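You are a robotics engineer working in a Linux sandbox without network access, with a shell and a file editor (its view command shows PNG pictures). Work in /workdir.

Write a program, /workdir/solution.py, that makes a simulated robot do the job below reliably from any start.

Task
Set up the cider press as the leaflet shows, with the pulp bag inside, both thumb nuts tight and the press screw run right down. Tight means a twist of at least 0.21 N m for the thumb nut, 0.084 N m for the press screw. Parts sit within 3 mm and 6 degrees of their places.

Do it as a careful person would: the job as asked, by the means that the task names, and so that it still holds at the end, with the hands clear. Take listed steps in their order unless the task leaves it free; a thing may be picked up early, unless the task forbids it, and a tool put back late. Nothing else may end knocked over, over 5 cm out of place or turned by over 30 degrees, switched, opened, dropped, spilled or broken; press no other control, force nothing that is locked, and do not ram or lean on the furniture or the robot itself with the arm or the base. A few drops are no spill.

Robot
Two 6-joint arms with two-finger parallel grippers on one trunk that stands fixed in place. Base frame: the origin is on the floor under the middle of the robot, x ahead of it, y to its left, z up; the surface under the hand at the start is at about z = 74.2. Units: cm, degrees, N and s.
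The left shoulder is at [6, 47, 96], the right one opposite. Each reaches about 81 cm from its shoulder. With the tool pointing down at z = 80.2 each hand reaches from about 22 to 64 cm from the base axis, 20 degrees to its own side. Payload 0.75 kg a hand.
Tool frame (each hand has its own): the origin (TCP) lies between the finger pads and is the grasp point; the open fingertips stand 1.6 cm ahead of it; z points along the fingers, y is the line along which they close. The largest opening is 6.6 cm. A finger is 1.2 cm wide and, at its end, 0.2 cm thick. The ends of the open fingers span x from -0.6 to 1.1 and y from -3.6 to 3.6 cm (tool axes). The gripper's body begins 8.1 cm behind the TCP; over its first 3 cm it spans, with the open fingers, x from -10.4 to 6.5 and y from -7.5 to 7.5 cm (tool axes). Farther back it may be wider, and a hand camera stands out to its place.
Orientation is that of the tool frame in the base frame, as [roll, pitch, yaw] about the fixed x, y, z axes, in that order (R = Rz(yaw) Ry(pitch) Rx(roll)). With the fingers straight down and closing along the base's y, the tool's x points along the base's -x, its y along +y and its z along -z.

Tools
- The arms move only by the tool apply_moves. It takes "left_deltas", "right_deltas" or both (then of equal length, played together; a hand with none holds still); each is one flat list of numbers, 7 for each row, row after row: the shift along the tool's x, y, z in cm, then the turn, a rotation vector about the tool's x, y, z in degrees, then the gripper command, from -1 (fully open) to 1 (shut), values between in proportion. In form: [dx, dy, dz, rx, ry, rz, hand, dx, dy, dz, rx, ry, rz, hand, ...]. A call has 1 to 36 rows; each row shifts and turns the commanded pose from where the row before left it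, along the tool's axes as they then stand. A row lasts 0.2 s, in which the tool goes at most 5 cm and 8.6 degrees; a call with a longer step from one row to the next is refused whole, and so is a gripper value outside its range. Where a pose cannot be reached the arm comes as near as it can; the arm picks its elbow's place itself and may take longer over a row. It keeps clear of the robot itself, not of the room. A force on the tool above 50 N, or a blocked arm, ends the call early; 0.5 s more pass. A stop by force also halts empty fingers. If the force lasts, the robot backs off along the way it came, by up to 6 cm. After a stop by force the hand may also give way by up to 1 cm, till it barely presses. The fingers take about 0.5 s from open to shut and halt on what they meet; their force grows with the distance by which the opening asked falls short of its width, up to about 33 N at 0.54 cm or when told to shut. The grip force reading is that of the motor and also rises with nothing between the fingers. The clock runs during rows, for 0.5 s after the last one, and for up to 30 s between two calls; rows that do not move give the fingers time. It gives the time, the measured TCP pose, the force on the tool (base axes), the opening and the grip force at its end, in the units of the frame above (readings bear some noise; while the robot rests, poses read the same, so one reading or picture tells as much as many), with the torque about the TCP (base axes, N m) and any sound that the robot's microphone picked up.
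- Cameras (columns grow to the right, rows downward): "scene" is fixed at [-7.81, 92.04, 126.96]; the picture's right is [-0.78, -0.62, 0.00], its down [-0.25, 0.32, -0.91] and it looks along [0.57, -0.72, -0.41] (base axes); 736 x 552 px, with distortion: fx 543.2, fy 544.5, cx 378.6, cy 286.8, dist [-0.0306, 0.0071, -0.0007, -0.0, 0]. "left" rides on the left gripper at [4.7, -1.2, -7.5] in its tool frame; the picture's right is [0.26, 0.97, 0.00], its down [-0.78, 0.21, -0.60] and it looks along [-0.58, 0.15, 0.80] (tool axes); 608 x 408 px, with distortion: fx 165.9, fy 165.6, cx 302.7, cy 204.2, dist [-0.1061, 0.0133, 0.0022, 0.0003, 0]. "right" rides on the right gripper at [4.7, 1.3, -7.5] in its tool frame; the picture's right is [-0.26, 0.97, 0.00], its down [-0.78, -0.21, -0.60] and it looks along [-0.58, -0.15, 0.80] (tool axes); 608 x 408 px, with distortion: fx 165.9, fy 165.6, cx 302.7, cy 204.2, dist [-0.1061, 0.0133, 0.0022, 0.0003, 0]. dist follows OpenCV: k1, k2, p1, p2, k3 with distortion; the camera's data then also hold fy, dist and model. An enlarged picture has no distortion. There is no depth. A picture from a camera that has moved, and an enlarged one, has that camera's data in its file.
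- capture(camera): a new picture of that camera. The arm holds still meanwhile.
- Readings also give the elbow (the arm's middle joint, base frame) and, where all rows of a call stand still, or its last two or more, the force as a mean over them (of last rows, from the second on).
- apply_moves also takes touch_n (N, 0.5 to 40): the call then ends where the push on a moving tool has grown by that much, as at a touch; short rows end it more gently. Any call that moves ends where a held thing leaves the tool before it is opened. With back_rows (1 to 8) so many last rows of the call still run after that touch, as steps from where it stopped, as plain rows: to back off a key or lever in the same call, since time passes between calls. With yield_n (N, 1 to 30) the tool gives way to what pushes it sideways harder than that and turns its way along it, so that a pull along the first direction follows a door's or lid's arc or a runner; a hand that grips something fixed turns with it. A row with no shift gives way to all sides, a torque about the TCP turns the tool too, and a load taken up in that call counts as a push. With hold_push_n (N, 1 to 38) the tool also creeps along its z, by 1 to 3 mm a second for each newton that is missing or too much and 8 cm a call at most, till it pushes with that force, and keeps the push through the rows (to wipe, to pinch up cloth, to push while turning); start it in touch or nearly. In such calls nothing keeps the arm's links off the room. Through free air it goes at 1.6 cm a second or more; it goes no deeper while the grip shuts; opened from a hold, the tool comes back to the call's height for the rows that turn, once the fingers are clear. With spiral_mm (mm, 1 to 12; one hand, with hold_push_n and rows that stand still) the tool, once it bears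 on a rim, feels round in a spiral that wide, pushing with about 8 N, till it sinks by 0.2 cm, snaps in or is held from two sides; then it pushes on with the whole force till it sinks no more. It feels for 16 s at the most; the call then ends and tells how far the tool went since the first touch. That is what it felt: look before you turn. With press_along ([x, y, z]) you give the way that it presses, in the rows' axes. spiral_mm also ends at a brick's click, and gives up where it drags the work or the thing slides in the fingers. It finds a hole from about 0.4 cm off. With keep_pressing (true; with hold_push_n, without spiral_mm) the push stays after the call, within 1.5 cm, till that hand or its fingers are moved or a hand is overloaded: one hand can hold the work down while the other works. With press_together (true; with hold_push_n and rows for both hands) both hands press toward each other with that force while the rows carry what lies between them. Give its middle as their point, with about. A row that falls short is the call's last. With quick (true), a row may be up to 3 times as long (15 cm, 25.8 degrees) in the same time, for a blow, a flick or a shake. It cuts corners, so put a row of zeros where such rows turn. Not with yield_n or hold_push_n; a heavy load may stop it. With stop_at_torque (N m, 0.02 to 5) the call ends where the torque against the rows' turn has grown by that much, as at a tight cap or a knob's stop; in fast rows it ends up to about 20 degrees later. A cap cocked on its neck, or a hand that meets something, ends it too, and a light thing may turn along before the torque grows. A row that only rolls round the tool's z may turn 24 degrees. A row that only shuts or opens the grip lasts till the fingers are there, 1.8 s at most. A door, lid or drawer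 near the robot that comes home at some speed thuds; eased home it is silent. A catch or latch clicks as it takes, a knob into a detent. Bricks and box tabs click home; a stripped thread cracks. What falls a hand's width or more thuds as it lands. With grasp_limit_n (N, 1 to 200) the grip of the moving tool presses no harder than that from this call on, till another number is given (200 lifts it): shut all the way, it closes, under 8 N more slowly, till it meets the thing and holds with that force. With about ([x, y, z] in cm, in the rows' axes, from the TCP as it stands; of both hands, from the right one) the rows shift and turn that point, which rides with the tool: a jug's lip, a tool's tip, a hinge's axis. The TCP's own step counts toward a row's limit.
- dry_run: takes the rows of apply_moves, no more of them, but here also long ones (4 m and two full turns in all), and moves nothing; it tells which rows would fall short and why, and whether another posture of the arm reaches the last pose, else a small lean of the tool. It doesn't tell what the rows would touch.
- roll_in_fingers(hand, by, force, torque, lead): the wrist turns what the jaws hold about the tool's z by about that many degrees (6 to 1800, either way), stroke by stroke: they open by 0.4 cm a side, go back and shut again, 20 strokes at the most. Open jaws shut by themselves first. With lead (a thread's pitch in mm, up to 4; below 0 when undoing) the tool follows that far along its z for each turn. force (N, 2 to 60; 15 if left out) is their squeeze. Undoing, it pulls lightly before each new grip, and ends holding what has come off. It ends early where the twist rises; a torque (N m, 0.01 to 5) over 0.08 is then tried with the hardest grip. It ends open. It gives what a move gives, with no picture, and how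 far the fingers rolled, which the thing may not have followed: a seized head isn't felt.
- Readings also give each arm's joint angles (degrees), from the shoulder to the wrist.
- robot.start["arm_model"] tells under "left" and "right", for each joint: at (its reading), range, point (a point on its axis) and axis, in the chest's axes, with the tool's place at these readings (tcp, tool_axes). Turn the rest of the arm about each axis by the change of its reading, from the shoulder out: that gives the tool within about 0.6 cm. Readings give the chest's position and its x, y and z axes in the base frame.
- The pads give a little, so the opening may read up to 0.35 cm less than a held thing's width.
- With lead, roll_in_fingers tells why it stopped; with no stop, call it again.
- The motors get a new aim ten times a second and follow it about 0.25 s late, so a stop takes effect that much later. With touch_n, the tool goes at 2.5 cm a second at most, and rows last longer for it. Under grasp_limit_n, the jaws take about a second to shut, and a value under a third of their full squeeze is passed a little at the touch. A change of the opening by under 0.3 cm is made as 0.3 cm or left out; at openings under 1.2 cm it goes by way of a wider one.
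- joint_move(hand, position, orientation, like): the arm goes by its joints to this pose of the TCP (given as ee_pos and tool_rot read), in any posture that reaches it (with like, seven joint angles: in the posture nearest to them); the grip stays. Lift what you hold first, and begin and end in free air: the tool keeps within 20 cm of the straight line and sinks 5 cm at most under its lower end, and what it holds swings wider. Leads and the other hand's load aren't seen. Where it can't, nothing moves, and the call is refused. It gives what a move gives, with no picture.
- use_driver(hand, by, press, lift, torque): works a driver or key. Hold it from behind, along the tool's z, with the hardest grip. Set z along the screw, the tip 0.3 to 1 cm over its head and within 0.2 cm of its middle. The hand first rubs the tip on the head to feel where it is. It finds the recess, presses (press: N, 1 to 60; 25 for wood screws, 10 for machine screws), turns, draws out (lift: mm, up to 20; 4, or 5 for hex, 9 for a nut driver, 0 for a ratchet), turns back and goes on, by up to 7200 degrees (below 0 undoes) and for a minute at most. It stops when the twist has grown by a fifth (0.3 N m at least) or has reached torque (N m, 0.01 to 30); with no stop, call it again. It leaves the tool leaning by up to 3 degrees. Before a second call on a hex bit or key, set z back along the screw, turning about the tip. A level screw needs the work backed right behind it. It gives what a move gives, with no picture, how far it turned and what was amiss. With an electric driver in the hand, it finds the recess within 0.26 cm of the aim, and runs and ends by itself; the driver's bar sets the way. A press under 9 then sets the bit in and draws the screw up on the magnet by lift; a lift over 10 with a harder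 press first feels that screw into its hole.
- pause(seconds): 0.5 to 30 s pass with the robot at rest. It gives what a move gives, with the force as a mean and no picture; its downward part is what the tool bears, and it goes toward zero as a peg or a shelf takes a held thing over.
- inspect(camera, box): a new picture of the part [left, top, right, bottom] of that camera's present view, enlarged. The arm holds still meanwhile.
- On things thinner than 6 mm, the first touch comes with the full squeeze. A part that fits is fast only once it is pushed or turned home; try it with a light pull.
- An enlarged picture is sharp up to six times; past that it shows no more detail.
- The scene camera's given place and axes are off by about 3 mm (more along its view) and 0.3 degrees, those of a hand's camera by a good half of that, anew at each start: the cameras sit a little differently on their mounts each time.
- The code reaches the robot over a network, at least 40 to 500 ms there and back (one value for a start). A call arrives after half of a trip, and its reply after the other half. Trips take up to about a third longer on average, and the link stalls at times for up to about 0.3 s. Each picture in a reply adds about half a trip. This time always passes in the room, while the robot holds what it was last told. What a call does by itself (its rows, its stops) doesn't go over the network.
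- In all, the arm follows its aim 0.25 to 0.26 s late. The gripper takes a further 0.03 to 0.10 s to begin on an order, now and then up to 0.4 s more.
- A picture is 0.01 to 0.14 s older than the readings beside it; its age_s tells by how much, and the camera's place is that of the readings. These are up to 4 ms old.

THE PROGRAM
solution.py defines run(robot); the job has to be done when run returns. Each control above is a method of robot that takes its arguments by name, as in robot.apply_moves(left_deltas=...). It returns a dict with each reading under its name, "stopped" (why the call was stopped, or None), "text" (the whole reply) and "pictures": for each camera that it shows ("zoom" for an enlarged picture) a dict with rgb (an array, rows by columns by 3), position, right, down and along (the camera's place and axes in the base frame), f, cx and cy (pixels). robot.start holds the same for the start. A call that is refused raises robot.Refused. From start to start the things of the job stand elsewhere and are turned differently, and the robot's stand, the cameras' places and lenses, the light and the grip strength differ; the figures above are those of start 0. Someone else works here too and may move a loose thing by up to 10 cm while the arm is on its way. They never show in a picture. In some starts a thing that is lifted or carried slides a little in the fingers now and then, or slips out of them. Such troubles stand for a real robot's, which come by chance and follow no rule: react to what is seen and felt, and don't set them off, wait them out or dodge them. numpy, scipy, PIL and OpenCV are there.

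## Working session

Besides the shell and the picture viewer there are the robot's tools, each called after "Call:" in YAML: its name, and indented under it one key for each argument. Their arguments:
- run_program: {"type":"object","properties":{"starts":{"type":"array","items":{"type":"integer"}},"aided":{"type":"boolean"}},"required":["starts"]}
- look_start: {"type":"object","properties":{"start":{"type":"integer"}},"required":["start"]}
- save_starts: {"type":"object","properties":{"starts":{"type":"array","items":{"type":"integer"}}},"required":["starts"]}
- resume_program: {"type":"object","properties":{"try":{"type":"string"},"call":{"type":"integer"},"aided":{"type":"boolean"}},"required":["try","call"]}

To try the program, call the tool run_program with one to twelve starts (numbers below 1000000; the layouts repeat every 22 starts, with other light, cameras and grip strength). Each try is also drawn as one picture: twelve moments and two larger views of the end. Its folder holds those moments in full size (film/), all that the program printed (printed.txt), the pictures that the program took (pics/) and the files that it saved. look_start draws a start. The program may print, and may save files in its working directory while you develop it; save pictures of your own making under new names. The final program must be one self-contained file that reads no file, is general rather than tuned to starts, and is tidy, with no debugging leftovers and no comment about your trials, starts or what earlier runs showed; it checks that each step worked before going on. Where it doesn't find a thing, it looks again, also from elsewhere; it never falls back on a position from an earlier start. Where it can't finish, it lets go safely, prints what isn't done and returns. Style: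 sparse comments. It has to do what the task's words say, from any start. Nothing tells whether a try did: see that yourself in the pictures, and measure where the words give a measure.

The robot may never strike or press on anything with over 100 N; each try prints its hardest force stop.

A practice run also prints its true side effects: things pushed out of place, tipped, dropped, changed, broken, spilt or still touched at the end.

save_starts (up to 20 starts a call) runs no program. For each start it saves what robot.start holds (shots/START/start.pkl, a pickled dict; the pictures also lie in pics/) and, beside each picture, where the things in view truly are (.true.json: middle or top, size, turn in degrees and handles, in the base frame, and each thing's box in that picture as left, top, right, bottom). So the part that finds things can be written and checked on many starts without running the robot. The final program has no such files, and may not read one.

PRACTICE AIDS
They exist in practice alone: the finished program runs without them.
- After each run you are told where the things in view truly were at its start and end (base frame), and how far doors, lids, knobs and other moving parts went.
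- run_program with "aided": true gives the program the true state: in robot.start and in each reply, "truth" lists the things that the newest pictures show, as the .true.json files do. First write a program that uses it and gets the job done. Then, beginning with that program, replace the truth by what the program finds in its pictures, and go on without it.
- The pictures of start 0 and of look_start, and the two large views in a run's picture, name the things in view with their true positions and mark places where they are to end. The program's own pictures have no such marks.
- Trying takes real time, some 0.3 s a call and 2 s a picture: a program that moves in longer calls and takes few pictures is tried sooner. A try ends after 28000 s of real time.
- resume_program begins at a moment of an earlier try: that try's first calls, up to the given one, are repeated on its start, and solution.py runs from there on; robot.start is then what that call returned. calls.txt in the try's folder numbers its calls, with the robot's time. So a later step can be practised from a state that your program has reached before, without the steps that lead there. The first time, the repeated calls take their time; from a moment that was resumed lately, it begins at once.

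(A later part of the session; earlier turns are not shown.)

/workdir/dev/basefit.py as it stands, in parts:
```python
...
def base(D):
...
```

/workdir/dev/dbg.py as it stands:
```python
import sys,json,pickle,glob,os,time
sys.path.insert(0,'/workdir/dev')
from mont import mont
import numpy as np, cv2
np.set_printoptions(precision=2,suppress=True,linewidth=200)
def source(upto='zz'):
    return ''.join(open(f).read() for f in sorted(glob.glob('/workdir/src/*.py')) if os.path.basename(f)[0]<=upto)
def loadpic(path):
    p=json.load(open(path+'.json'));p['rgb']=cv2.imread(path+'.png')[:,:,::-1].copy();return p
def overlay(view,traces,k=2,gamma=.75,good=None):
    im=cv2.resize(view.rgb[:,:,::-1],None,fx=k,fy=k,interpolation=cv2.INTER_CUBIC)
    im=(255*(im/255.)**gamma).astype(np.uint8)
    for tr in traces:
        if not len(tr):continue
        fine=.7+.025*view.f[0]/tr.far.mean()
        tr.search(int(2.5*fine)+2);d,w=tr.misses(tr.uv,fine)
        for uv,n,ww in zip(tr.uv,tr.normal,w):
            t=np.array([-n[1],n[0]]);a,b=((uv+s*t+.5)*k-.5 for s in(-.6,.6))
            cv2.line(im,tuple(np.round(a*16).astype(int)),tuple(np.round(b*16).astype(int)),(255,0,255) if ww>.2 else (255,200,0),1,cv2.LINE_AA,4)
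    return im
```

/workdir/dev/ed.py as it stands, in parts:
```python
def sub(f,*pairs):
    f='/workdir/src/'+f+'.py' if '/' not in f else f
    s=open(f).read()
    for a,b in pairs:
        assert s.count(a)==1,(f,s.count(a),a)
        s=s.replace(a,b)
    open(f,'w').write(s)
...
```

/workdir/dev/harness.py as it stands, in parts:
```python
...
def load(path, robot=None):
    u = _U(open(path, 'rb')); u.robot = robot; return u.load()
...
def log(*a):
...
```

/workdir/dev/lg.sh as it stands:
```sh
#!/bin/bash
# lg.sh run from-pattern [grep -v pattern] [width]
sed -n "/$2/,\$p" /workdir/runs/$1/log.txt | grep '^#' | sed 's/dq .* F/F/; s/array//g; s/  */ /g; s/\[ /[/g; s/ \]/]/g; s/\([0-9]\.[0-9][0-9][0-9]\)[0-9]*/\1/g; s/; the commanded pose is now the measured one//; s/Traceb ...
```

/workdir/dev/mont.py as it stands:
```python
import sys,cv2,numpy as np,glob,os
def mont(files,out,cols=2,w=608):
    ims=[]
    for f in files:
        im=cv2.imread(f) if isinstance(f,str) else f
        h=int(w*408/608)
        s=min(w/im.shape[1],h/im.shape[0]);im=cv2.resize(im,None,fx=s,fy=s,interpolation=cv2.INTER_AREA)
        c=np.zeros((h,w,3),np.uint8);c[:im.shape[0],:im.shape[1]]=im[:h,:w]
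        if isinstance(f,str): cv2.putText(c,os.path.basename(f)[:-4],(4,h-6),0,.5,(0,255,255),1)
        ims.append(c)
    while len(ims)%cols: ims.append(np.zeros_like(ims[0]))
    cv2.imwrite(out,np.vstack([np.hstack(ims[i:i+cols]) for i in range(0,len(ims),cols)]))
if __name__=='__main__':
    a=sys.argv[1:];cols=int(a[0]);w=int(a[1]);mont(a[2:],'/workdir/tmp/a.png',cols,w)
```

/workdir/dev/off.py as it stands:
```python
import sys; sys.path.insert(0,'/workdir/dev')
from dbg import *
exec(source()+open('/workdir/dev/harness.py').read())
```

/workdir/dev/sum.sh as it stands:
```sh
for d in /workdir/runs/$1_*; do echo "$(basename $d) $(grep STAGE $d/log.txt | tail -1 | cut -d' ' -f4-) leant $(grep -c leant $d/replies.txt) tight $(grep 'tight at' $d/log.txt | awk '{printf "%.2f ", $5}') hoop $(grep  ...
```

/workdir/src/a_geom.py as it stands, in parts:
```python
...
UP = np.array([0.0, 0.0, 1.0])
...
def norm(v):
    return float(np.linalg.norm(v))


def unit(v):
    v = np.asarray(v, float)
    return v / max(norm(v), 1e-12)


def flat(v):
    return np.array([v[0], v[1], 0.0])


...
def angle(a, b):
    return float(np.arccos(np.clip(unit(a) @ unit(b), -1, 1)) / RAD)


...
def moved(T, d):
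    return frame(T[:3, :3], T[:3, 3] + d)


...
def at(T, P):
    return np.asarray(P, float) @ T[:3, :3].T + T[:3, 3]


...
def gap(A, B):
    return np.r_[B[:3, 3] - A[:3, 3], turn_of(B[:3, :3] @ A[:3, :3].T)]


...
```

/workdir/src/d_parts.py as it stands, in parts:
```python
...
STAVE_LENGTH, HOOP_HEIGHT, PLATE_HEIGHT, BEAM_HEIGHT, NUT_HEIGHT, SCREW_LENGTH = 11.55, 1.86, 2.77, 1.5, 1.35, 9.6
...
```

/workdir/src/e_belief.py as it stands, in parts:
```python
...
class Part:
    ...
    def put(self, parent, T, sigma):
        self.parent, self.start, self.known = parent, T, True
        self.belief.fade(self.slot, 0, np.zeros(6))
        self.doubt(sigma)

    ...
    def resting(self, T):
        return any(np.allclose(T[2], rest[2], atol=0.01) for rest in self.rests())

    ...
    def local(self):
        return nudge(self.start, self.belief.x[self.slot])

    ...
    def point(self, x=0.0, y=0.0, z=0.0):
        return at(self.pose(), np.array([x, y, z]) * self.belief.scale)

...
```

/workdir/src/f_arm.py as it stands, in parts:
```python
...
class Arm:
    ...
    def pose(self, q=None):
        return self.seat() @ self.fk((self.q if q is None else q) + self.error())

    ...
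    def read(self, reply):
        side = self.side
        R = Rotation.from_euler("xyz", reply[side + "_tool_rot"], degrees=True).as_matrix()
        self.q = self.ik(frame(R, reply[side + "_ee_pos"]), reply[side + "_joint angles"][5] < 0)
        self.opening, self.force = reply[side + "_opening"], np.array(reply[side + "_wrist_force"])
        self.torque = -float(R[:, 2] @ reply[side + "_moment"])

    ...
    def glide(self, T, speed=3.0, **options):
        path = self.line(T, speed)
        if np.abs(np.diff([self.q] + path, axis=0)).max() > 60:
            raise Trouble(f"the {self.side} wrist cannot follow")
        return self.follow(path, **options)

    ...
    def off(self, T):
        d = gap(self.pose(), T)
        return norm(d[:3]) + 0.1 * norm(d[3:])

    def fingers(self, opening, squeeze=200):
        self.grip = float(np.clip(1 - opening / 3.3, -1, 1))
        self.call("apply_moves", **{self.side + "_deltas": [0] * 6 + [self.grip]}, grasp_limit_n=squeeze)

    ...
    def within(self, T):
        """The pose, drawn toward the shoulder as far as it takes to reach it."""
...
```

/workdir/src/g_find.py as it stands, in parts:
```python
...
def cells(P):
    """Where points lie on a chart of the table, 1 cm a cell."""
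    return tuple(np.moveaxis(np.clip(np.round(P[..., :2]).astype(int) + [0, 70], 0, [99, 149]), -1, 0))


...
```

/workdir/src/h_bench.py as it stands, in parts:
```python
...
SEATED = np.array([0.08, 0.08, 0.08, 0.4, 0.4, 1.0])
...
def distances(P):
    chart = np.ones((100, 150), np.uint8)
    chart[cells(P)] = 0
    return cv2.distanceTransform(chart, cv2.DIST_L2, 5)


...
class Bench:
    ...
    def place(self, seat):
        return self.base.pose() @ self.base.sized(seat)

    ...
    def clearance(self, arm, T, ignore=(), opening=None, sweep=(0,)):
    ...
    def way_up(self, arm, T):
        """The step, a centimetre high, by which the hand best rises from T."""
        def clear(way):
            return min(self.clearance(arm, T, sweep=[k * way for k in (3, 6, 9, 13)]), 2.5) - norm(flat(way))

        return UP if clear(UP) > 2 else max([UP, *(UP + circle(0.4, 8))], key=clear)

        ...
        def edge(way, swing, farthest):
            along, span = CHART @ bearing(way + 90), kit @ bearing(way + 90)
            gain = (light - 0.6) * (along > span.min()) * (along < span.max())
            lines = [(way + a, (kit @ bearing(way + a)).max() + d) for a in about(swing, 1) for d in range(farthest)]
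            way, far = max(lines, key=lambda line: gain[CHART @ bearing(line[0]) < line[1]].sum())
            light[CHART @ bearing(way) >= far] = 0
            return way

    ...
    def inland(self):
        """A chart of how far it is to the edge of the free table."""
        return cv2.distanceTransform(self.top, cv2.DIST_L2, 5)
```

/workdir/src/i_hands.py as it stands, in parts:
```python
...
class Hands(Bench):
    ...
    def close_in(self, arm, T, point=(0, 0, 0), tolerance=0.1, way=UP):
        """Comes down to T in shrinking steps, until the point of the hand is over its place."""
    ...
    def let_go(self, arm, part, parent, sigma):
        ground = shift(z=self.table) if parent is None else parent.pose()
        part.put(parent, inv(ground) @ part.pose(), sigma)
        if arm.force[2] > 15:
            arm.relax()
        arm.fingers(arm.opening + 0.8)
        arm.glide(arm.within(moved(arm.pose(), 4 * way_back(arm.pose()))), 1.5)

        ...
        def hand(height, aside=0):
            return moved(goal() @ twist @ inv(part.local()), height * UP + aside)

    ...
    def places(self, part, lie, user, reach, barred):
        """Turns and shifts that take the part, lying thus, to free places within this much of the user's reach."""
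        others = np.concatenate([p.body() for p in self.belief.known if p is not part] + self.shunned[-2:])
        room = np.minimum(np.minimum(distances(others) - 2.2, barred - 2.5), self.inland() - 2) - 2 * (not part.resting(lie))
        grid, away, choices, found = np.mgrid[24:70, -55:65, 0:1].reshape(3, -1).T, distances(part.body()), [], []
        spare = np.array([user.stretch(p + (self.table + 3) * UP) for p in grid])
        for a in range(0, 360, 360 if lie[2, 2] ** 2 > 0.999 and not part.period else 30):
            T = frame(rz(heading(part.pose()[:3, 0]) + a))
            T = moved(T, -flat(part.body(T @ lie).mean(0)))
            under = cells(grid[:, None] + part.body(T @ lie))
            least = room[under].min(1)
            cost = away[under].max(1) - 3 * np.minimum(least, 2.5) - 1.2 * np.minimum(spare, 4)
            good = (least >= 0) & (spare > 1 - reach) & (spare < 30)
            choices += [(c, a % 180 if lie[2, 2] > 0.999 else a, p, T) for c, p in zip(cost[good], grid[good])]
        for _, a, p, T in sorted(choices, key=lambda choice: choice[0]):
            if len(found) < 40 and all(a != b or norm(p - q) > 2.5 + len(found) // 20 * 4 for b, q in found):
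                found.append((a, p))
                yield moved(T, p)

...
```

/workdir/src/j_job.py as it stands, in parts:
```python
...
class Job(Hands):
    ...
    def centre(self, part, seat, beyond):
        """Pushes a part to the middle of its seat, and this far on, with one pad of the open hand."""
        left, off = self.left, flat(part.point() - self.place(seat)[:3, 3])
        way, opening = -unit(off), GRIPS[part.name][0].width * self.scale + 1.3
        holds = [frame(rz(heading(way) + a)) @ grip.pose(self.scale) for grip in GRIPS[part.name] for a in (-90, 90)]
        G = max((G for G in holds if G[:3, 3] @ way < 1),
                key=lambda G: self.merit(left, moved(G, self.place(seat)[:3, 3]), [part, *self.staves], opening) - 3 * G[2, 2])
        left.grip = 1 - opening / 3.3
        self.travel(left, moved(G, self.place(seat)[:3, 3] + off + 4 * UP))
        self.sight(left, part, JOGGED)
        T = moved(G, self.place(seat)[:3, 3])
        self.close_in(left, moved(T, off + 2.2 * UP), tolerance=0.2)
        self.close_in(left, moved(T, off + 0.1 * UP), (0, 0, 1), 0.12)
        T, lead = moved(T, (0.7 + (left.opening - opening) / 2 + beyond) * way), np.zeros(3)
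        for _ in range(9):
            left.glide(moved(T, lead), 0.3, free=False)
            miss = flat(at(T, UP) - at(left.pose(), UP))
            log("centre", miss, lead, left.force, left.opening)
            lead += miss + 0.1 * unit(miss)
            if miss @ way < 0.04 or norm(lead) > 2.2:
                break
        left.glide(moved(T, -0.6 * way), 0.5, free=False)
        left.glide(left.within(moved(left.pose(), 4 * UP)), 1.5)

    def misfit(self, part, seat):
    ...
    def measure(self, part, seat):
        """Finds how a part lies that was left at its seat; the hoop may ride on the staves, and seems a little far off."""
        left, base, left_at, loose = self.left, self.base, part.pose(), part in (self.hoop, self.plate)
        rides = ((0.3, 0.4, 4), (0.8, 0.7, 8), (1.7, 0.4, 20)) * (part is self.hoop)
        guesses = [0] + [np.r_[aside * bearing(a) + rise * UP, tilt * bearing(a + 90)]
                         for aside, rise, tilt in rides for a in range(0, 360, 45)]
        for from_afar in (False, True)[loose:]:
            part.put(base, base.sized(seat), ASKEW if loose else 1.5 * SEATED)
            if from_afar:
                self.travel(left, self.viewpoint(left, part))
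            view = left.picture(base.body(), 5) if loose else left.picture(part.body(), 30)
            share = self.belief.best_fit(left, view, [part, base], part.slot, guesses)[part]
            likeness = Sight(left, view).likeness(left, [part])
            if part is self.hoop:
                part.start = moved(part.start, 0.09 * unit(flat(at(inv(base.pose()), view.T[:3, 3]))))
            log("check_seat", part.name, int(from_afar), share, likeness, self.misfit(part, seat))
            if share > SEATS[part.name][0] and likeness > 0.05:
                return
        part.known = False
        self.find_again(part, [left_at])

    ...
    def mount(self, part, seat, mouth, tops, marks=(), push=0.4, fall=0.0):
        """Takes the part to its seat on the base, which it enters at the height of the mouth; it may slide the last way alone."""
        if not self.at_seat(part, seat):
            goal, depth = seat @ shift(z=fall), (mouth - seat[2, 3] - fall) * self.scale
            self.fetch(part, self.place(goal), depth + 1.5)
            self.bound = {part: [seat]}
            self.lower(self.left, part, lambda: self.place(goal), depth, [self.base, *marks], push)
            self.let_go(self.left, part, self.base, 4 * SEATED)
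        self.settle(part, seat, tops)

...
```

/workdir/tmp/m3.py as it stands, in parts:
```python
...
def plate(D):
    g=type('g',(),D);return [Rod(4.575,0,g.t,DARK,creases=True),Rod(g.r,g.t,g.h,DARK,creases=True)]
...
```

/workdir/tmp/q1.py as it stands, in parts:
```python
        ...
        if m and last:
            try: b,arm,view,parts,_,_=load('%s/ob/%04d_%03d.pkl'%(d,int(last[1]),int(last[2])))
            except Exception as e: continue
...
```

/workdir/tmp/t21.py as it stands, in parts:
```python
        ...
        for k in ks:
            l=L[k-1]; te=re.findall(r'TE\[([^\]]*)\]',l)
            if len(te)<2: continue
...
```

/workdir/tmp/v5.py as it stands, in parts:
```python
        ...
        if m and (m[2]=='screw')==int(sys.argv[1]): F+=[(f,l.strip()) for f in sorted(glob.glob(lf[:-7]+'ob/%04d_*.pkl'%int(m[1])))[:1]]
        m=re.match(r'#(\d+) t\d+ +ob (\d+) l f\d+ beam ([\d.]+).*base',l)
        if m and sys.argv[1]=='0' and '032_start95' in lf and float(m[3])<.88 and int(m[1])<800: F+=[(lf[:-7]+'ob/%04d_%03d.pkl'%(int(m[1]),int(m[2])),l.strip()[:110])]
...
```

```bash
cd /workdir; cat > tmp/p1.py <<'E'
import sys,re,glob; sys.path.insert(0,'/workdir/dev')
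from off import *
def nums(s): return np.array([float(v) for v in s.split()])
R=[]
for d in sorted(glob.glob('runs/047_*')):
    L=open(d+'/log.txt').read().split('\n')
    for i,l in enumerate(L):
        if 'check_seat plate' in l:
            o=L[i-1]; m=re.match(r'#(\d+) t\d+ +ob (\d+)',o); te=re.findall(r'TE\[([^\]]*)\]',o)
            if not m or len(te)<2: continue
            f='%s/ob/%04d_%03d.pkl'%(d,int(m[1]),int(m[2]))
            s,arm,view,parts,a,k=load(f); plate,base=parts
            x,P=s.x.copy(),s.P.copy()
            _obs=sys.modules['off']._obs
            sys.modules['off']._depth[0]=1
            _obs(s,arm,view,parts,*a,**k)
            c=plate.point(z=PLATE_HEIGHT/2); e=nums(te[0])-nums(te[1]); true=c-base.point(z=9.3)-e
            away=unit(flat(c-view.T[:3,3])); B=np.c_[away,np.cross(UP,away),UP]
            res=[(plate.point()-base.point(z=9.3)-true)]
            res.append(plate.point(z=2)-base.point(z=9.3)-true)
            for sig in ([0.25,0.25,0.3,0.4,0.4,0],[0.25,0.25,0.06,0.4,0.4,0]):
                s.x,s.P=x.copy(),P.copy(); plate.put(base,plate.start,sig); _obs(s,arm,view,parts,*a,**k)
                res.append(plate.point()-base.point(z=9.3)-true)
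            print(d[-3:],'view %.0f'%angle(c-view.T[:3,3],-UP),'true',true[:2],*[(r@B)[:2] for r in res]); R.append([(r@B)[:2] for r in res])
R=np.array(R); print(R.mean(0).round(3).tolist(), R.std(0).round(3).tolist())
E
export OMP_NUM_THREADS=1 OPENBLAS_NUM_THREADS=1; python3 tmp/p1.py
```

```text
121 view 13 true [ 0.11 -0.02] [0.05 0.05] [0.01 0.06] [0.04 0.06] [0.05 0.06]
121 view 12 true [-0.38  0.19] [0.2  0.05] [0.11 0.07] [0.17 0.06] [0.14 0.05]
121 view 14 true [ 0.32 -0.22] [0.09 0.04] [0.04 0.05] [0.06 0.04] [0.09 0.03]
121 view 12 true [-0.29  0.08] [0.12 0.11] [0.04 0.13] [0.1  0.12] [0.07 0.11]
122 view 13 true [-0.09 -0.1 ] [ 0.04 -0.01] [ 0.01 -0.01] [0.02 0.  ] [0.05 0.  ]
123 view 14 true [ 0.2  -0.09] [ 0. -0.] [-0.04  0.01] [-0.01  0.  ] [0.01 0.  ]
123 view 12 true [-0.3   0.11] [0.07 0.02] [-0.01  0.02] [0.   0.01] [0.04 0.02]
123 view 14 true [ 0.3  -0.18] [-0.01 -0.01] [-0.05  0.  ] [-0.02  0.  ] [0. 0.]
123 view 12 true [-0.21  0.12] [0.01 0.01] [-0.04  0.02] [-0.01  0.02] [0.01 0.02]
123 view 12 true [ 0.2  -0.08] [-0.05 -0.03] [-0.08 -0.03] [-0.06 -0.03] [-0.04 -0.03]
124 view 13 true [0.04 0.01] [ 0.09 -0.03] [ 0.04 -0.03] [ 0.07 -0.03] [ 0.08 -0.03]
125 view 13 true [ 0.13 -0.08] [-0.01 -0.02] [-0.05 -0.01] [-0.02 -0.02] [-0.   -0.01]
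126 view 13 true [ 0.12 -0.12] [ 0.09 -0.04] [ 0.04 -0.05] [ 0.06 -0.05] [ 0.08 -0.05]
126 view 11 true [-0.18  0.28] [ 0.1  -0.02] [ 0.06 -0.03] [ 0.08 -0.02] [ 0.11 -0.03]
126 view 13 true [ 0.12 -0.12] [ 0.09 -0.07] [ 0.05 -0.08] [ 0.08 -0.07] [ 0.09 -0.07]
126 view 11 true [-0.28  0.28] [ 0.15 -0.  ] [ 0.11 -0.01] [ 0.13 -0.  ] [ 0.15 -0.  ]
126 view 12 true [ 0.11 -0.03] [ 0.16 -0.03] [ 0.12 -0.04] [ 0.15 -0.03] [ 0.16 -0.03]
126 view 11 true [-0.18  0.18] [ 0.06 -0.01] [ 0.01 -0.  ] [ 0.02 -0.01] [ 0.06 -0.01]
128 view 13 true [ 0.04 -0.1 ] [0.01 0.07] [-0.03  0.08] [-0.01  0.07] [0.02 0.08]
129 view 12 true [0.04 0.01] [-0.01 -0.05] [-0.02 -0.05] [-0.02 -0.05] [ 0.04 -0.04]
132 view 12 true [ 0.05 -0.06] [-0.   -0.01] [-0.03 -0.02] [-0.02 -0.01] [ 0.01 -0.01]
133 view 13 true [0.09 0.05] [ 0.05 -0.09] [ 0.02 -0.08] [ 0.04 -0.09] [ 0.05 -0.09]
134 view 13 true [-0.05 -0.05] [-0.01  0.01] [-0.04  0.02] [-0.02  0.02] [0.01 0.02]
135 view 12 true [ 0.13 -0.03] [0.07 0.04] [0.04 0.04] [0.06 0.03] [0.07 0.03]
135 view 11 true [-0.26  0.16] [0.06 0.07] [-0.03  0.06] [0.01 0.07] [-0.01  0.04]
135 view 13 true [ 0.13 -0.24] [0.09 0.05] [0.04 0.06] [0.07 0.05] [0.08 0.06]
135 view 11 true [-0.07  0.16] [ 0.03 -0.04] [ 0.01 -0.03] [ 0.01 -0.04] [ 0.04 -0.04]
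[[0.057, 0.002], [0.013, 0.006], [0.036, 0.004], [0.054, 0.004]] [[0.059, 0.047], [0.051, 0.05], [0.056, 0.047], [0.05, 0.045]]
```

```bash
cd /workdir; cat dev/ed.py; cat > tmp/e40.py <<'E'
import sys; sys.path.insert(0,'/workdir/dev')
from ed import *
sub('j_job',
('''        """Pushes a part to the middle of its seat, and this far on, with one pad of the open hand."""
''','''        """Pinches the plate to the middle of its seat, or pushes the hoop there with one pad that goes this far on."""
'''),
('''        T = moved(G, self.place(seat)[:3, 3])
        self.close_in(left, moved(T, off + 2.2 * UP), tolerance=0.2)
        self.close_in(left, moved(T, off + 0.1 * UP), (0, 0, 1), 0.12)
        T, lead = moved(T, (0.7 + (left.opening - opening) / 2 + beyond) * way), np.zeros(3)
        for _ in range(9):
            left.glide(moved(T, lead), 0.3, free=False)
            miss = flat(at(T, UP) - at(left.pose(), UP))
            log("centre", miss, lead, left.force, left.opening)
            lead += miss + 0.1 * unit(miss)
            if miss @ way < 0.04 or norm(lead) > 2.2:
                break
        left.glide(moved(T, -0.6 * way), 0.5, free=False)
        left.glide(left.within(moved(left.pose(), 4 * UP)), 1.5)
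''','''        T, off = moved(G, self.place(seat)[:3, 3]), off * (part is self.hoop)
        self.close_in(left, moved(T, off + 2.2 * UP), tolerance=0.2)
        self.close_in(left, moved(T, off + 0.1 * UP), (0, 0, 1), 0.08)
        if part is self.plate:
            left.fingers(0, 10)
            log("pinched", left.opening, gap(left.pose(), T))
            left.fingers(opening)
        else:
            self.shove(moved(T, (0.7 + (left.opening - opening) / 2 + beyond) * way), way)
        left.glide(left.within(moved(left.pose(), 4 * UP)), 1.5)

    def shove(self, T, way):
        """Brings the pads to T against what resists them on this way, and backs off."""
        left, lead = self.left, np.zeros(3)
        for _ in range(9):
            left.glide(moved(T, lead), 0.3, free=False)
            miss = flat(at(T, UP) - at(left.pose(), UP))
            log("centre", miss, lead, left.force, left.opening)
            lead += miss + 0.1 * unit(miss)
            if miss @ way < 0.04 or norm(lead) > 2.2:
                break
        left.glide(moved(T, -0.6 * way), 0.5, free=False)
'''),
('''the hoop may ride on the staves, and seems a little far off."""''','''hoop and plate seem a little far off, and the hoop may ride high."""'''),
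('''            if part is self.hoop:
                part.start = moved(part.start, 0.09 * unit(''','''            if loose:
                part.start = moved(part.start, 0.08 * unit('''),
('''            self.let_go(self.left, part, self.base, 4 * SEATED)
''','''            off = flat(self.place(seat)[:3, 3] - part.point())
            if part is self.plate and 0.07 < norm(off) < 0.4:
                self.close_in(self.left, moved(self.left.pose(), off + 0.05 * UP), part.local()[:3, 3], 0.07)
            self.let_go(self.left, part, self.base, 4 * SEATED)
'''))
sub('h_bench',
('''        """The step, a centimetre high, by which the hand best rises from T."""
        def clear(way):
            return min(self.clearance(arm, T, sweep=[k * way for k in (3, 6, 9, 13)]), 2.5) - norm(flat(way))
''','''        """The step, a centimetre high, by which the hand best rises from T; a load is kept well over the table."""
        def clear(way):
            brink = max(12 - self.inland()[cells(T[:3, 3] + 15 * way)], 0) if arm.load() else 0
            return min(self.clearance(arm, T, sweep=[k * way for k in (3, 6, 9, 13)]), 2.5) - norm(flat(way)) - 0.12 * brink
'''))
sub('i_hands',
('''        room = np.minimum(np.minimum(distances(others) - 2.2, barred - 2.5), self.inland() - 2) - 2 * (not part.resting(lie))
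''','''        edge = self.inland()
        room = np.minimum(np.minimum(distances(others) - 2.2, barred - 2.5), edge - 2) - 2 * (not part.resting(lie))
'''),
('''            cost = away[under].max(1) - 3 * np.minimum(least, 2.5) - 1.2 * np.minimum(spare, 4)
''','''            cost = away[under].max(1) - 3 * np.minimum(least, 2.5) - 1.2 * np.minimum(spare, 4) - edge[under].min(1).clip(0, 9)
'''))
E
python3 tmp/e40.py; cat tmp/t3.py; grep -n "way_up" src/*.py
```

```text
def sub(f,*pairs):
    f='/workdir/src/'+f+'.py' if '/' not in f else f
    s=open(f).read()
    for a,b in pairs:
        assert s.count(a)==1,(f,s.count(a),a)
        s=s.replace(a,b)
    open(f,'w').write(s)
def span(f,a,b,new):
    f='/workdir/src/'+f+'.py' if '/' not in f else f
    s=open(f).read();i=s.index(a);j=s.index(b,i+1) if b else len(s)
    open(f,'w').write(s[:i]+new+s[j:])
exec(open('/workdir/dev/fake.py').read())
import traceback
_r=Arm.roll
def roll(s,to,step=23.5,**o):_r(s,to,step,**o);s.cnt=getattr(s,'cnt',0)+bool(o);return bool(o) and s.cnt%3==0
Arm.roll=roll
for n in map(int,sys.argv[1:]):
    J,F=kit(n);LOG.clear();t0=time.time()
    J.tighten=lambda t:True;_rp=F.reply;F.reply=lambda:{**_rp(),"left_wrist_force":[0,0,-60]}
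    for name,(_,f,*a) in list(zip(NAMES,J.steps()))[2:]:
        Rec.stage=name
        try:f(*a)
        except Trouble as e:print('TROUBLE',name,e,[x.name for x in traceback.extract_tb(e.__traceback__)][1:],why(e));break
        if name=='tow':cv2.imwrite(f'/workdir/tmp/c{n:02d}.png',chart(J,3,title=str(n)));print(n,'tow t %.0f cpu %.0f'%(F.t,time.time()-t0),[l[1] for l in LOG if l[0]=='grip'])
    print(n,'t %.0f cpu %.0f flips %d'%(F.t,time.time()-t0,getattr(F,'flips',0)),' '.join('%s%s%.0f%s'%(l[1][:2],l[2][0].upper(),-l[3],'*'*l[4]) for l in LOG if l[0]=='fetch'),[round(l[1],2) for l in LOG if l[0]=='tight way'],flush=True)
src/h_bench.py:86:    def way_up(self, arm, T):
src/h_bench.py:113:        ends = [(E, self.clearance(arm, E), self.way_up(arm, E)) for E in (arm.pose(), T)]
src/i_hands.py:201:            way = self.way_up(arm, arm.pose()) if on_table else UP
```

```bash
cd /workdir; cat > tmp/e41.py <<'E'
import sys; sys.path.insert(0,'/workdir/dev')
from ed import *
sub('h_bench',('''15 * way)], 0) if arm.load() else 0''','''15 * way)], 0) if arm.load() and T[2, 3] < self.table + 12 else 0'''))
E
python3 tmp/e41.py; export OMP_NUM_THREADS=1 OPENBLAS_NUM_THREADS=1; ls shots | tr '\n' ' '; (timeout 560 python3 tmp/t3.py 0 1 2 3 4 5 6 7 8 9 > tmp/a0.txt 2>&1 &  timeout 560 python3 tmp/t3.py 10 11 12 13 14 15 16 17 18 19 > tmp/a1.txt 2>&1; wait); cat tmp/a0.txt tmp/a1.txt | cut -c1-220
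```

```text
0 1 10 11 2 3 4 5 6 7 8 9 0 tow t 165 cpu 7 ['nut', 'nut', 'beam', 'plate']
s1 hover best -0.3; start [ 35.   2. 103.] stave 5.9/5.9 room 31 [-53.  27.  58. -12.  79.  25.]; end [50. 17. 92.] stave 1.1/1.1 room 27 [-27.  42.  54. -20.  86. 107.]; mid [50. 17. 92.] stave 1.1/1.1 room 27 minroom 7
s9 hover best -0.5; start [44. -2. 89.] rack 2.2/2.2 room 12 [-48.  52.  39. -15.  75.  39.]; end [44. 16. 92.] stave 0.6/0.6 room 40 [-39.  20.  91.  -2.  52. -16.]; mid [44. 16. 92.] stave 0.6/0.6 room 41 minroom 5
0 t 1316 cpu 36 flips 0 stR1 stR1 stR1 stR1 stR1 stR1 stR1 stR1 stL0 stL3 hoL1 baL0 plL0 beL2 nuL1 nuL1 scR2 [np.float64(-0.31), np.float64(-0.47)]
1 tow t 138 cpu 6 ['nut', 'nut', 'beam']
1 t 1384 cpu 35 flips 6 stR0 stR0 stR0 stR0 stR1 stR1 stR1 stR1 stR1 stR1 hoL1 baL0 plL0 beL3 nuL1 nuL1 scR2 []
2 tow t 108 cpu 6 ['nut', 'nut']
2 t 1318 cpu 33 flips 4 stR0 stR0 stR0 stR0 stR0 stR1 stR0 stR1 stR1 stR1 hoL1 baL0 plL0 beL2 nuL1 nuL1 scR5 []
3 tow t 175 cpu 8 ['nut', 'nut', 'beam', 'plate']
3 t 1409 cpu 34 flips 4 stR0 stR0 stR0 stR0 stR0 stR0 stR0 stR0 stR0 stR0 hoL1 baL0 plL0 beL1 nuL1 nuL1 scR4 []
4 tow t 177 cpu 7 ['nut', 'nut', 'beam', 'plate']
4 t 1416 cpu 35 flips 2 stR0 stR0 stR0 stR0 stR0 stR0 stR1 stR0 stR1 stR0 hoL1 baL0 plL0 beL2 nuL1 nuL1 scR1 []
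5 tow t 134 cpu 7 ['nut', 'nut', 'plate']
5 t 1371 cpu 34 flips 2 stR2 stR1 stR0 stR0 stR0 stR0 stR0 stR0 stR0 stR0 hoL1 baL0 plL0 beL2 nuL2 nuL2 scR1 []
6 tow t 102 cpu 5 ['nut', 'nut']
6 t 1313 cpu 31 flips 4 stR0 stR0 stR0 stR0 stR0 stR1 stR0 stR1 stR0 stR1 hoL1 baL0 plL1 beL2 nuL2 nuL1 scR1 []
7 tow t 134 cpu 7 ['nut', 'nut', 'beam']
7 t 1351 cpu 32 flips 2 stR0 stR0 stR0 stR0 stR0 stR1 stR0 stR1 stR1 stR1 hoL1 baL0 plL1 beL2 nuL1 nuL1 scR2 []
8 tow t 137 cpu 6 ['nut', 'nut', 'plate']
8 t 1362 cpu 32 flips 4 stR1 stR1 stR1 stR1 stR1 stR1 stR1 stR1 stR1 stR1 hoL1 baL0 plL0 beL2 nuL1 nuL1 scR5 []
9 tow t 107 cpu 5 ['nut', 'nut']
9 t 1365 cpu 31 flips 2 stR0 stR0 stR0 stR0 stR0 stR1 stR0 stR1 stR1 stR1 hoL1 baL0 plL1 beL2 nuL1 nuL2 scR103* scR2 []
10 tow t 195 cpu 9 ['nut', 'nut', 'beam', 'plate', 'nut']
s9 hover best -0.4; start [ 35.   3. 103.] base 2.0/2.0 room 35 [-54.  24.  62.  -7.  80.  26.]; end [37. 11. 92.] stave 0.6/0.6 room 42 [-51.  18.  94.   7.  54. -28.]; mid [37. 11. 94.] stave 0.6/0.6 room 45 minroom 25
10 t 1436 cpu 38 flips 4 stR0 stR0 stR0 stR0 stR0 stR0 stR0 stR0 stR0 stR0 hoL1 baL0 plL0 beL1 nuL1 nuL1 scR2 [np.float64(-0.4)]
11 tow t 144 cpu 7 ['nut', 'nut', 'plate']
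11 t 1385 cpu 37 flips 4 stR0 stR0 stR0 stR0 stR0 stR0 stR0 stR0 stR0 stR0 hoL1 baL0 plL0 beL2 nuL1 nuL1 scR2 []
12 tow t 132 cpu 7 ['nut', 'nut', 'plate']
s9 hover best -0.3; start [ 30.  -4. 102.] base 3.7/3.7 room 23 [-62.  33.  50.  -6.  81.  14.]; end [35.  7. 92.] stave 0.6/0.6 room 40 [-54.  21.  90.   0.  52.  -8.]; mid [35.  7. 92.] stave 0.6/0.6 room 40 minroom 10
12 t 1373 cpu 37 flips 2 stR0 stR0 stR0 stR0 stR0 stR0 stR0 stR0 stR0 stR0 hoL1 baL0 plL0 beL3 nuL2 nuL1 scR1 [np.float64(-0.33)]
13 tow t 142 cpu 8 ['nut', 'nut', 'nut']
s4 hover best -0.5; start [29. -9. 91.] rack 2.0/2.0 room 21 [-65.  46.  48.  -8.  74.  35.]; end [38. 22. 94.] stave 0.6/0.6 room 36 [ -42.   21.   86.    9.   86. -137.]; mid [38. 22. 94.] stave 0.6/0.6 room 36 minroom
s7 hover best -0.5; start [37. -3. 91.] rack 2.0/2.0 room 23 [-54.  45.  50. -11.  75.  46.]; end [47. 17. 94.] stave 0.6/0.6 room 31 [-31.  37.  59. -13.  93. 128.]; mid [47. 17. 94.] stave 0.6/0.6 room 31 minroom 10
13 t 1240 cpu 32 flips 2 stR0 stR0 stR0 stR0 stL0 stR1 stL0 stL0 stL0 stL0 hoL1 baL0 plL0 beL3 nuL1 nuL1 scR4 [np.float64(-0.55), np.float64(-0.51)]
Traceback (most recent call last):
  File "/workdir/tmp/t3.py", line 7, in <module>
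    J,F=kit(n);LOG.clear();t0=time.time()
    ^^^
TypeError: cannot unpack non-iterable NoneType object
```

```bash
cd /workdir; grep -n "def kit" -A14 dev/fake.py; python3 dev/mont.py 5 380 tmp/c0[0-9].png
```

```text
45:def kit(n):
46-    f=[x for x in sorted(glob.glob(f'/workdir/runs/*_start{n}/cp_*_kit.pkl')) if '021_start1/' not in x]
47-    if not f:return None
48-    F=Fake();J=load(f[-1],F);J.__class__=Job;F.bind(J)
49-    if not hasattr(J,'back'):J.chart_table(J.top)
50-    for p in J.belief.parts:p.heavy=p.name=='bag'
51-    for a in J.belief.arms:a.senses=np.ones(6)
52-    if not hasattr(J,'failures'):
53-        J.failures,J.friction,J.surveys=dict.fromkeys(J.staves,0),.03,1
54-        for p in J.belief.parts:
55-            p.two_ended=p.name in('stave','nut');p.solids=globals()[p.name+'_solids']();p.points=cloud(p.solids)
56-            if p.name in('stave','screw'):p.period=180
57-            if p.name=='stave':p.level=STAVE_LENGTH
58-    J.hoop.solids=hoop_solids();J.bound={};J.misses=0;J.shunned=[];J.chart_table(J.top)
59-    for a in J.belief.arms:
```

View /workdir/tmp/a.png

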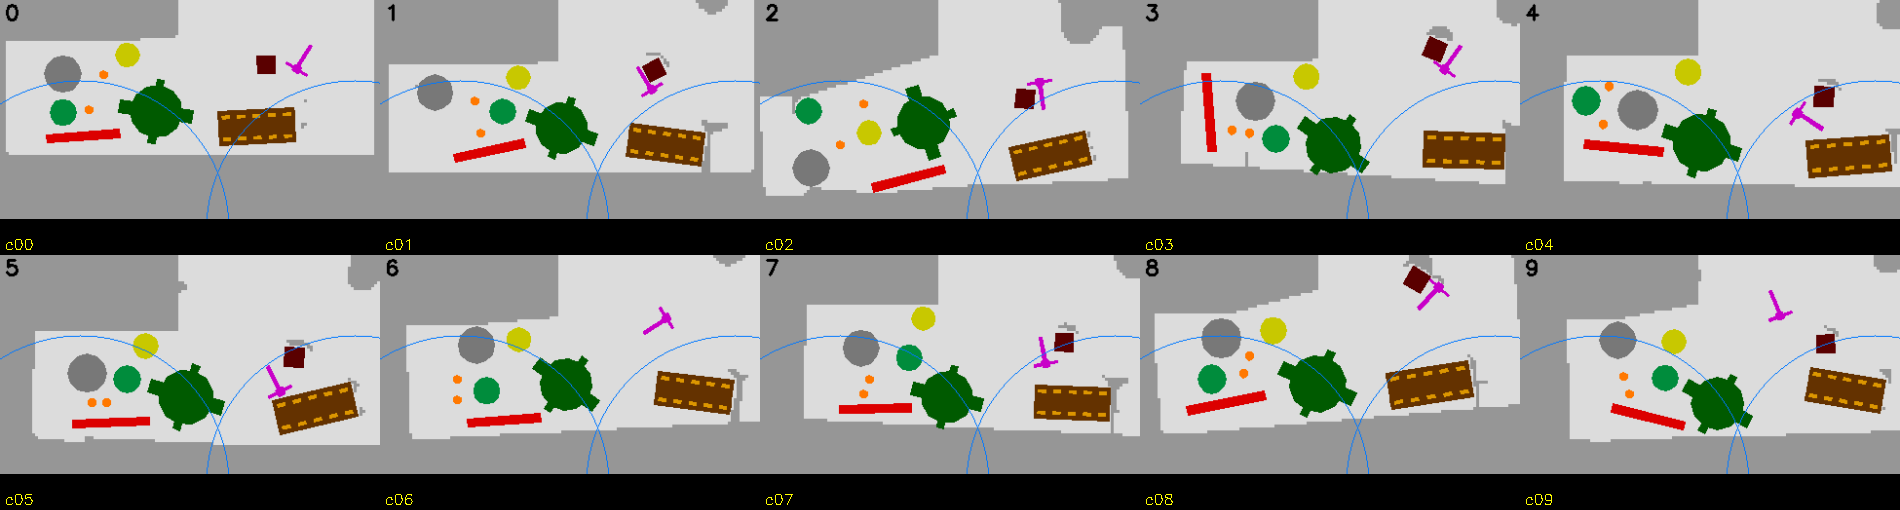

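```bash
cd /workdir; export OMP_NUM_THREADS=1 OPENBLAS_NUM_THREADS=1; (timeout 560 python3 tmp/t3.py 124 125 126 127 128 129 > tmp/a0.txt 2>&1 &  timeout 560 python3 tmp/t3.py 132 133 134 135 102 106 > tmp/a1.txt 2>&1; wait); cat tmp/a0.txt tmp/a1.txt | grep -v hover | cut -c1-180
```

```text
124 tow t 252 cpu 13 ['nut', 'nut', 'beam', 'hoop', 'plate', 'bag']
124 t 1517 cpu 41 flips 4 stR1 stR1 stR2 stR1 stR2 stR1 stR2 stR1 stR1 stR1 hoL1 baL0 plL0 beL2 nuL1 nuL1 scR10* scR1 [np.float64(-0.79), np.float64(-0.38)]
125 tow t 139 cpu 8 ['nut', 'nut', 'nut']
125 t 1391 cpu 38 flips 14 stR0 stR0 stR0 stR0 stR0 stR0 stL0 stR0 stL0 stR2 hoL1 baL0 plL0 beL3 nuL1 nuL1 scR2 [np.float64(-0.35), np.float64(-0.8), np.float64(-0.36)]
126 tow t 153 cpu 7 ['nut', 'nut', 'nut', 'nut']
126 t 1272 cpu 30 flips 4 stR0 stR0 stR0 stR0 stL0 stR1 stL0 stL0 stL0 stL0 hoL1 baL0 plL0 beL2 nuL2 nuL1 scR2 [np.float64(-0.75)]
127 tow t 109 cpu 4 ['nut', 'nut']
127 t 1322 cpu 33 flips 2 stR0 stR0 stR1 stR0 stR0 stR0 stL1 stR2 stL0 stR1 hoL1 baL0 plL0 beL2 nuL1 nuL1 scR2 [np.float64(-0.59), np.float64(-0.41)]
128 tow t 203 cpu 9 ['nut', 'nut', 'beam', 'plate', 'nut']
128 t 1450 cpu 35 flips 2 stR0 stR0 stR0 stR0 stR0 stR0 stR0 stR0 stR0 stR0 hoL1 baL0 plL0 beL2 nuL1 nuL1 scR2 []
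129 tow t 97 cpu 5 ['nut', 'nut']
129 t 1348 cpu 34 flips 2 stR0 stR0 stR0 stR0 stR0 stR1 stR0 stR1 stR0 stR1 hoL1 baL0 plL0 beL2 nuL2 nuL1 scR138* scR2 [np.float64(-0.34)]
132 tow t 165 cpu 7 ['nut', 'nut', 'beam', 'plate']
132 t 1314 cpu 33 flips 0 stR1 stR1 stR1 stR1 stR1 stR1 stR1 stR1 stL0 stL4 hoL1 baL0 plL0 beL2 nuL1 nuL1 scR3 [np.float64(-0.49)]
133 tow t 145 cpu 6 ['nut', 'nut', 'beam']
133 t 1383 cpu 33 flips 6 stR0 stR0 stR0 stR0 stR1 stR1 stR1 stR1 stR1 stR1 hoL1 baL0 plL0 beL3 nuL1 nuL1 scR2 []
134 tow t 108 cpu 6 ['nut', 'nut']
screw hand_over best -0.4; start [ 26.  16. 108.] arm 5.5/5.5 room 28 [-57.   2.  84.  -1.  96.  33.]; end [ 36.   2. 106.] screw 3.5/3.5 room 41 [-37.  20.  89. 103. -62.  18.]; m
134 t 1350 cpu 34 flips 4 stR0 stR0 stR0 stR0 stR0 stR1 stR0 stR1 stR1 stR1 hoL1 baL0 plL1 beL2 nuL1 nuL1 scR6* scR2 [np.float64(-0.4)]
135 tow t 178 cpu 8 ['nut', 'nut', 'beam', 'plate']
135 t 1416 cpu 35 flips 4 stR0 stR0 stR0 stR0 stR0 stR0 stR0 stR0 stR0 stR0 hoL1 baL0 plL0 beL2 nuL1 nuL1 scR2 []
102 tow t 247 cpu 13 ['nut', 'nut', 'beam', 'hoop', 'plate', 'bag']
102 t 1508 cpu 42 flips 6 stR1 stR1 stR2 stR1 stR2 stR1 stR2 stR1 stR1 stR1 hoL1 baL0 plL0 beL2 nuL1 nuL1 scR10* scR1 [np.float64(-0.74), np.float64(-0.34)]
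106 tow t 203 cpu 9 ['nut', 'nut', 'beam', 'plate', 'nut']
106 t 1460 cpu 35 flips 2 stR0 stR0 stR0 stR0 stR0 stR0 stR0 stR0 stR0 stR0 hoL1 baL0 plL0 beL2 nuL1 nuL1 scR2 []
```

```bash
cd /workdir; for r in 124 125 129 132 134; do echo == $r; bash dev/lg.sh 047_start$r '#1 ' 'trial\|score' 330 | grep -B7 -m2 "MISHAP" | cut -c1-330; done
```

```text
== 124
#107 t219 close_in [-0.04 0.02 -0.71] [0.14 0.27 -0.07]
#108 t221 mv l 3 [40.89 -11.24 76.29] err [-0.05 0.05 -0.12] F [-1. 3. 1.] 
#108 t221 close_in [0.05 -0.05 0.13] [-0.16 -0.2 -0.07]
#109 t222 grip nut 2.65 2.798
#110 t224 mv l 6 [40.71 -10.94 78.95] err [-0.18 0.29 -0.82] F [2. -5. -3.] 
#111 t224 ob 80 l f950 nut 0.99 [0.06 -0.04 -0.09 -0.97 -0.67 0.16] TE[0.2 0.33 0.17] tilt 1/1
#111 t224 goal nut -1.408
#111 t224 MISHAP Trouble('no clear way for the left arm') make_room:2300>shift_part:2074>set_down:1909>lower:1868>hover:1859>travel:1342 best -0.8; start [41. -11. 79.] base 3.9/3.2 room 12 [-59. 56. 61. -1. 24. -0.]; end [40. 45. 78.] nut 3.0/2.6 room 14 [-5. 17. 149. -7. -26. 1.]
== 125
#78 t157 found bag False
#79 t167 mv l 17 [25.67 35.27 108.89] err [-0.33 0.27 0.14] F [2. -1. 1.] 
#80 t171 mv r 17 [75.87 -33.62 95.34] err [0.04 0.2 -1.29] F [-5. -0. -0.] 
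#82 t173 mv r 5 [75.68 -33.88 95.8] err [-0.15 -0.06 -0.83] F [6. 2. -0.] 
#83 t173 guesses [0.16, 0.15, 0.09, 0.06, 0.03, 0.0, -0.01, -0.01]
#83 t173 search bag -inf [36.66 63.68 79.88] [0. 0. 1.]
#83 t173 found bag False
#83 t173 MISHAP Trouble('the bag is not to be found') find_kit:1548 
--
#966 t1781 close_in [0.44 0.44 0.1] [0.07 0.04 0.13]
#967 t1782 mv r 3 [57.31 -1.41 78.38] err [-0.01 0.08 0.51] F [-4. -4. -0.] 
#967 t1782 close_in [0.4 0.26 -0.63] [-0.12 -0.04 -0.28]
#968 t1784 mv r 4 [57.18 -1.6 77.49] err [-0.14 -0.12 -0.38] F [4. 2. -0.] 
#968 t1784 close_in [0.53 0.46 0.27] [0.31 -0.14 -0.17]
#969 t1785 mv r 3 [57.62 -1.21 78.58] err [0.3 0.28 0.72] F [1. 0. -0.] 
#969 t1785 close_in [0.09 0.06 -0.84] [-0.45 0.33 0.26]
#969 t1785 MISHAP Trouble('the right hand does not get down to the screw') run_down:2513>fetch:2144>pick:1766 
== 129
#929 t1701 mv l 4 [63.67 13.03 76.66] err [-0.32 0.18 -1.31] F [10. -5. -8.] 
#930 t1702 mv l 4 [62.18 15.46 76.65] err [-0.33 0. -1.32] F [10. -5. -8.] 
#931 t1704 ! apply_moves stopped in row 6 (left hand): the arm was blocked (hand on something outside)
#931 t1704 mv l 6 [60.6 16.07 76.] err [-0.18 0.61 -4.14] F [-3. 1. -2.] stopped in row 6 (left hand): the arm was blocked (hand on something outside)
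#932 t1706 mv l 6 [60.06 16.38 77.61] err [-0.54 0.32 -1.89] F [4. -2. -6.] 
#933 t1706 ob 375 l f522 screw 0.76 [0.11 0.06 0.56 -2.05 -2.31 2.21]
#933 t1706 goal screw -107.907
#933 t1706 MISHAP Trouble('the screw sits badly in the left hand') run_down:2513>fetch:2141>shift_part:2074>set_down:1909>lower:1867 
== 132
#444 t709 close_in [-0.06 0.06 -0.43] [0.22 -0.13 -0.39]
#445 t710 mv l 3 [37.22 -8.47 85.62] err [0.01 0.13 -0.59] F [4. -5. -0.] 
#445 t710 close_in [-0.01 -0.14 0.59] [-0.51 -0.02 -0.02]
#446 t712 mv l 3 [37.15 -8.76 87.09] err [-0.07 -0.15 0.87] F [-1. 2. -1.] 
#446 t712 close_in [0.06 0.16 -0.87] [0.27 0.22 0.14]
#447 t713 mv l 4 [37.05 -8.36 85.1] err [-0.17 0.24 -1.11] F [1. -2. -2.] 
#447 t713 close_in [0.17 -0.25 1.11] [-0.59 -0.33 0.2]
#447 t713 MISHAP Trouble('the left hand does not get down to the stave') fit_stave:2414>seat_stave:2407>mount:2400>fetch:2144>pick:1766 
--
#802 t1329 close_in [0. 0.12 -0.7] [0.03 0.26 0.46]
#803 t1330 mv l 3 [34.02 38.09 76.41] err [0.09 0.01 0.02] F [-1. -0. 1.] 
#803 t1330 close_in [-0.09 -0.01 -0.02] [0.12 -0.09 -0.01]
#804 t1332 grip nut 2.71 2.804
#805 t1334 mv l 6 [32.77 38.1 79.97] err [0.14 -0.03 0.13] F [3. -1. -2.] 
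#805 t1334 goal nut -2.746
#806 t1338 ! apply_moves heard: thud | stopped in row 12 (left hand): the held thing left the tool
#806 t1338 MISHAP Dropped('the nut slipped from the left hand') run_down:2516>start_nut:2484>lower:1868>hover:1859>travel:1344>_follow:2685>follow:889>call:844 
== 134
#186 t320 check_seat stave 0 0.934 0.504 [0.05 0.02 0.57]
#186 t320 STAGE s0 True cpu 39
#186 t320 fetch stave right -0.343 False
#187 t324 mv l 13 [25.92 16.07 108.19] err [-0.08 0.08 0.14] F [-1. 0. -1.] 
#187 t324 pick right stave [0. 0. 5.05] tilt 61.688 cant 0.0 cost -3.52 -0.343
#188 t328 mv r 15 [37.78 -38.68 89.28] err [-0.1 0.23 0.] F [1. -0. 1.] 
#189 t328 ob 89 r f289 stave 0.40 [-0.15 0.29 0.1 -0.11 -0.13 -0.36] TE[0.53 0.71 -0.04] tilt 0/0 rack 0.89 [-0.09 0.33 0.06 -0.11 -0.13 -0.36]
#189 t328 MISHAP Trouble('the stave is not where it was') fit_stave:2414>seat_stave:2407>mount:2400>fetch:2144>pick:1761>sight:1735 
```

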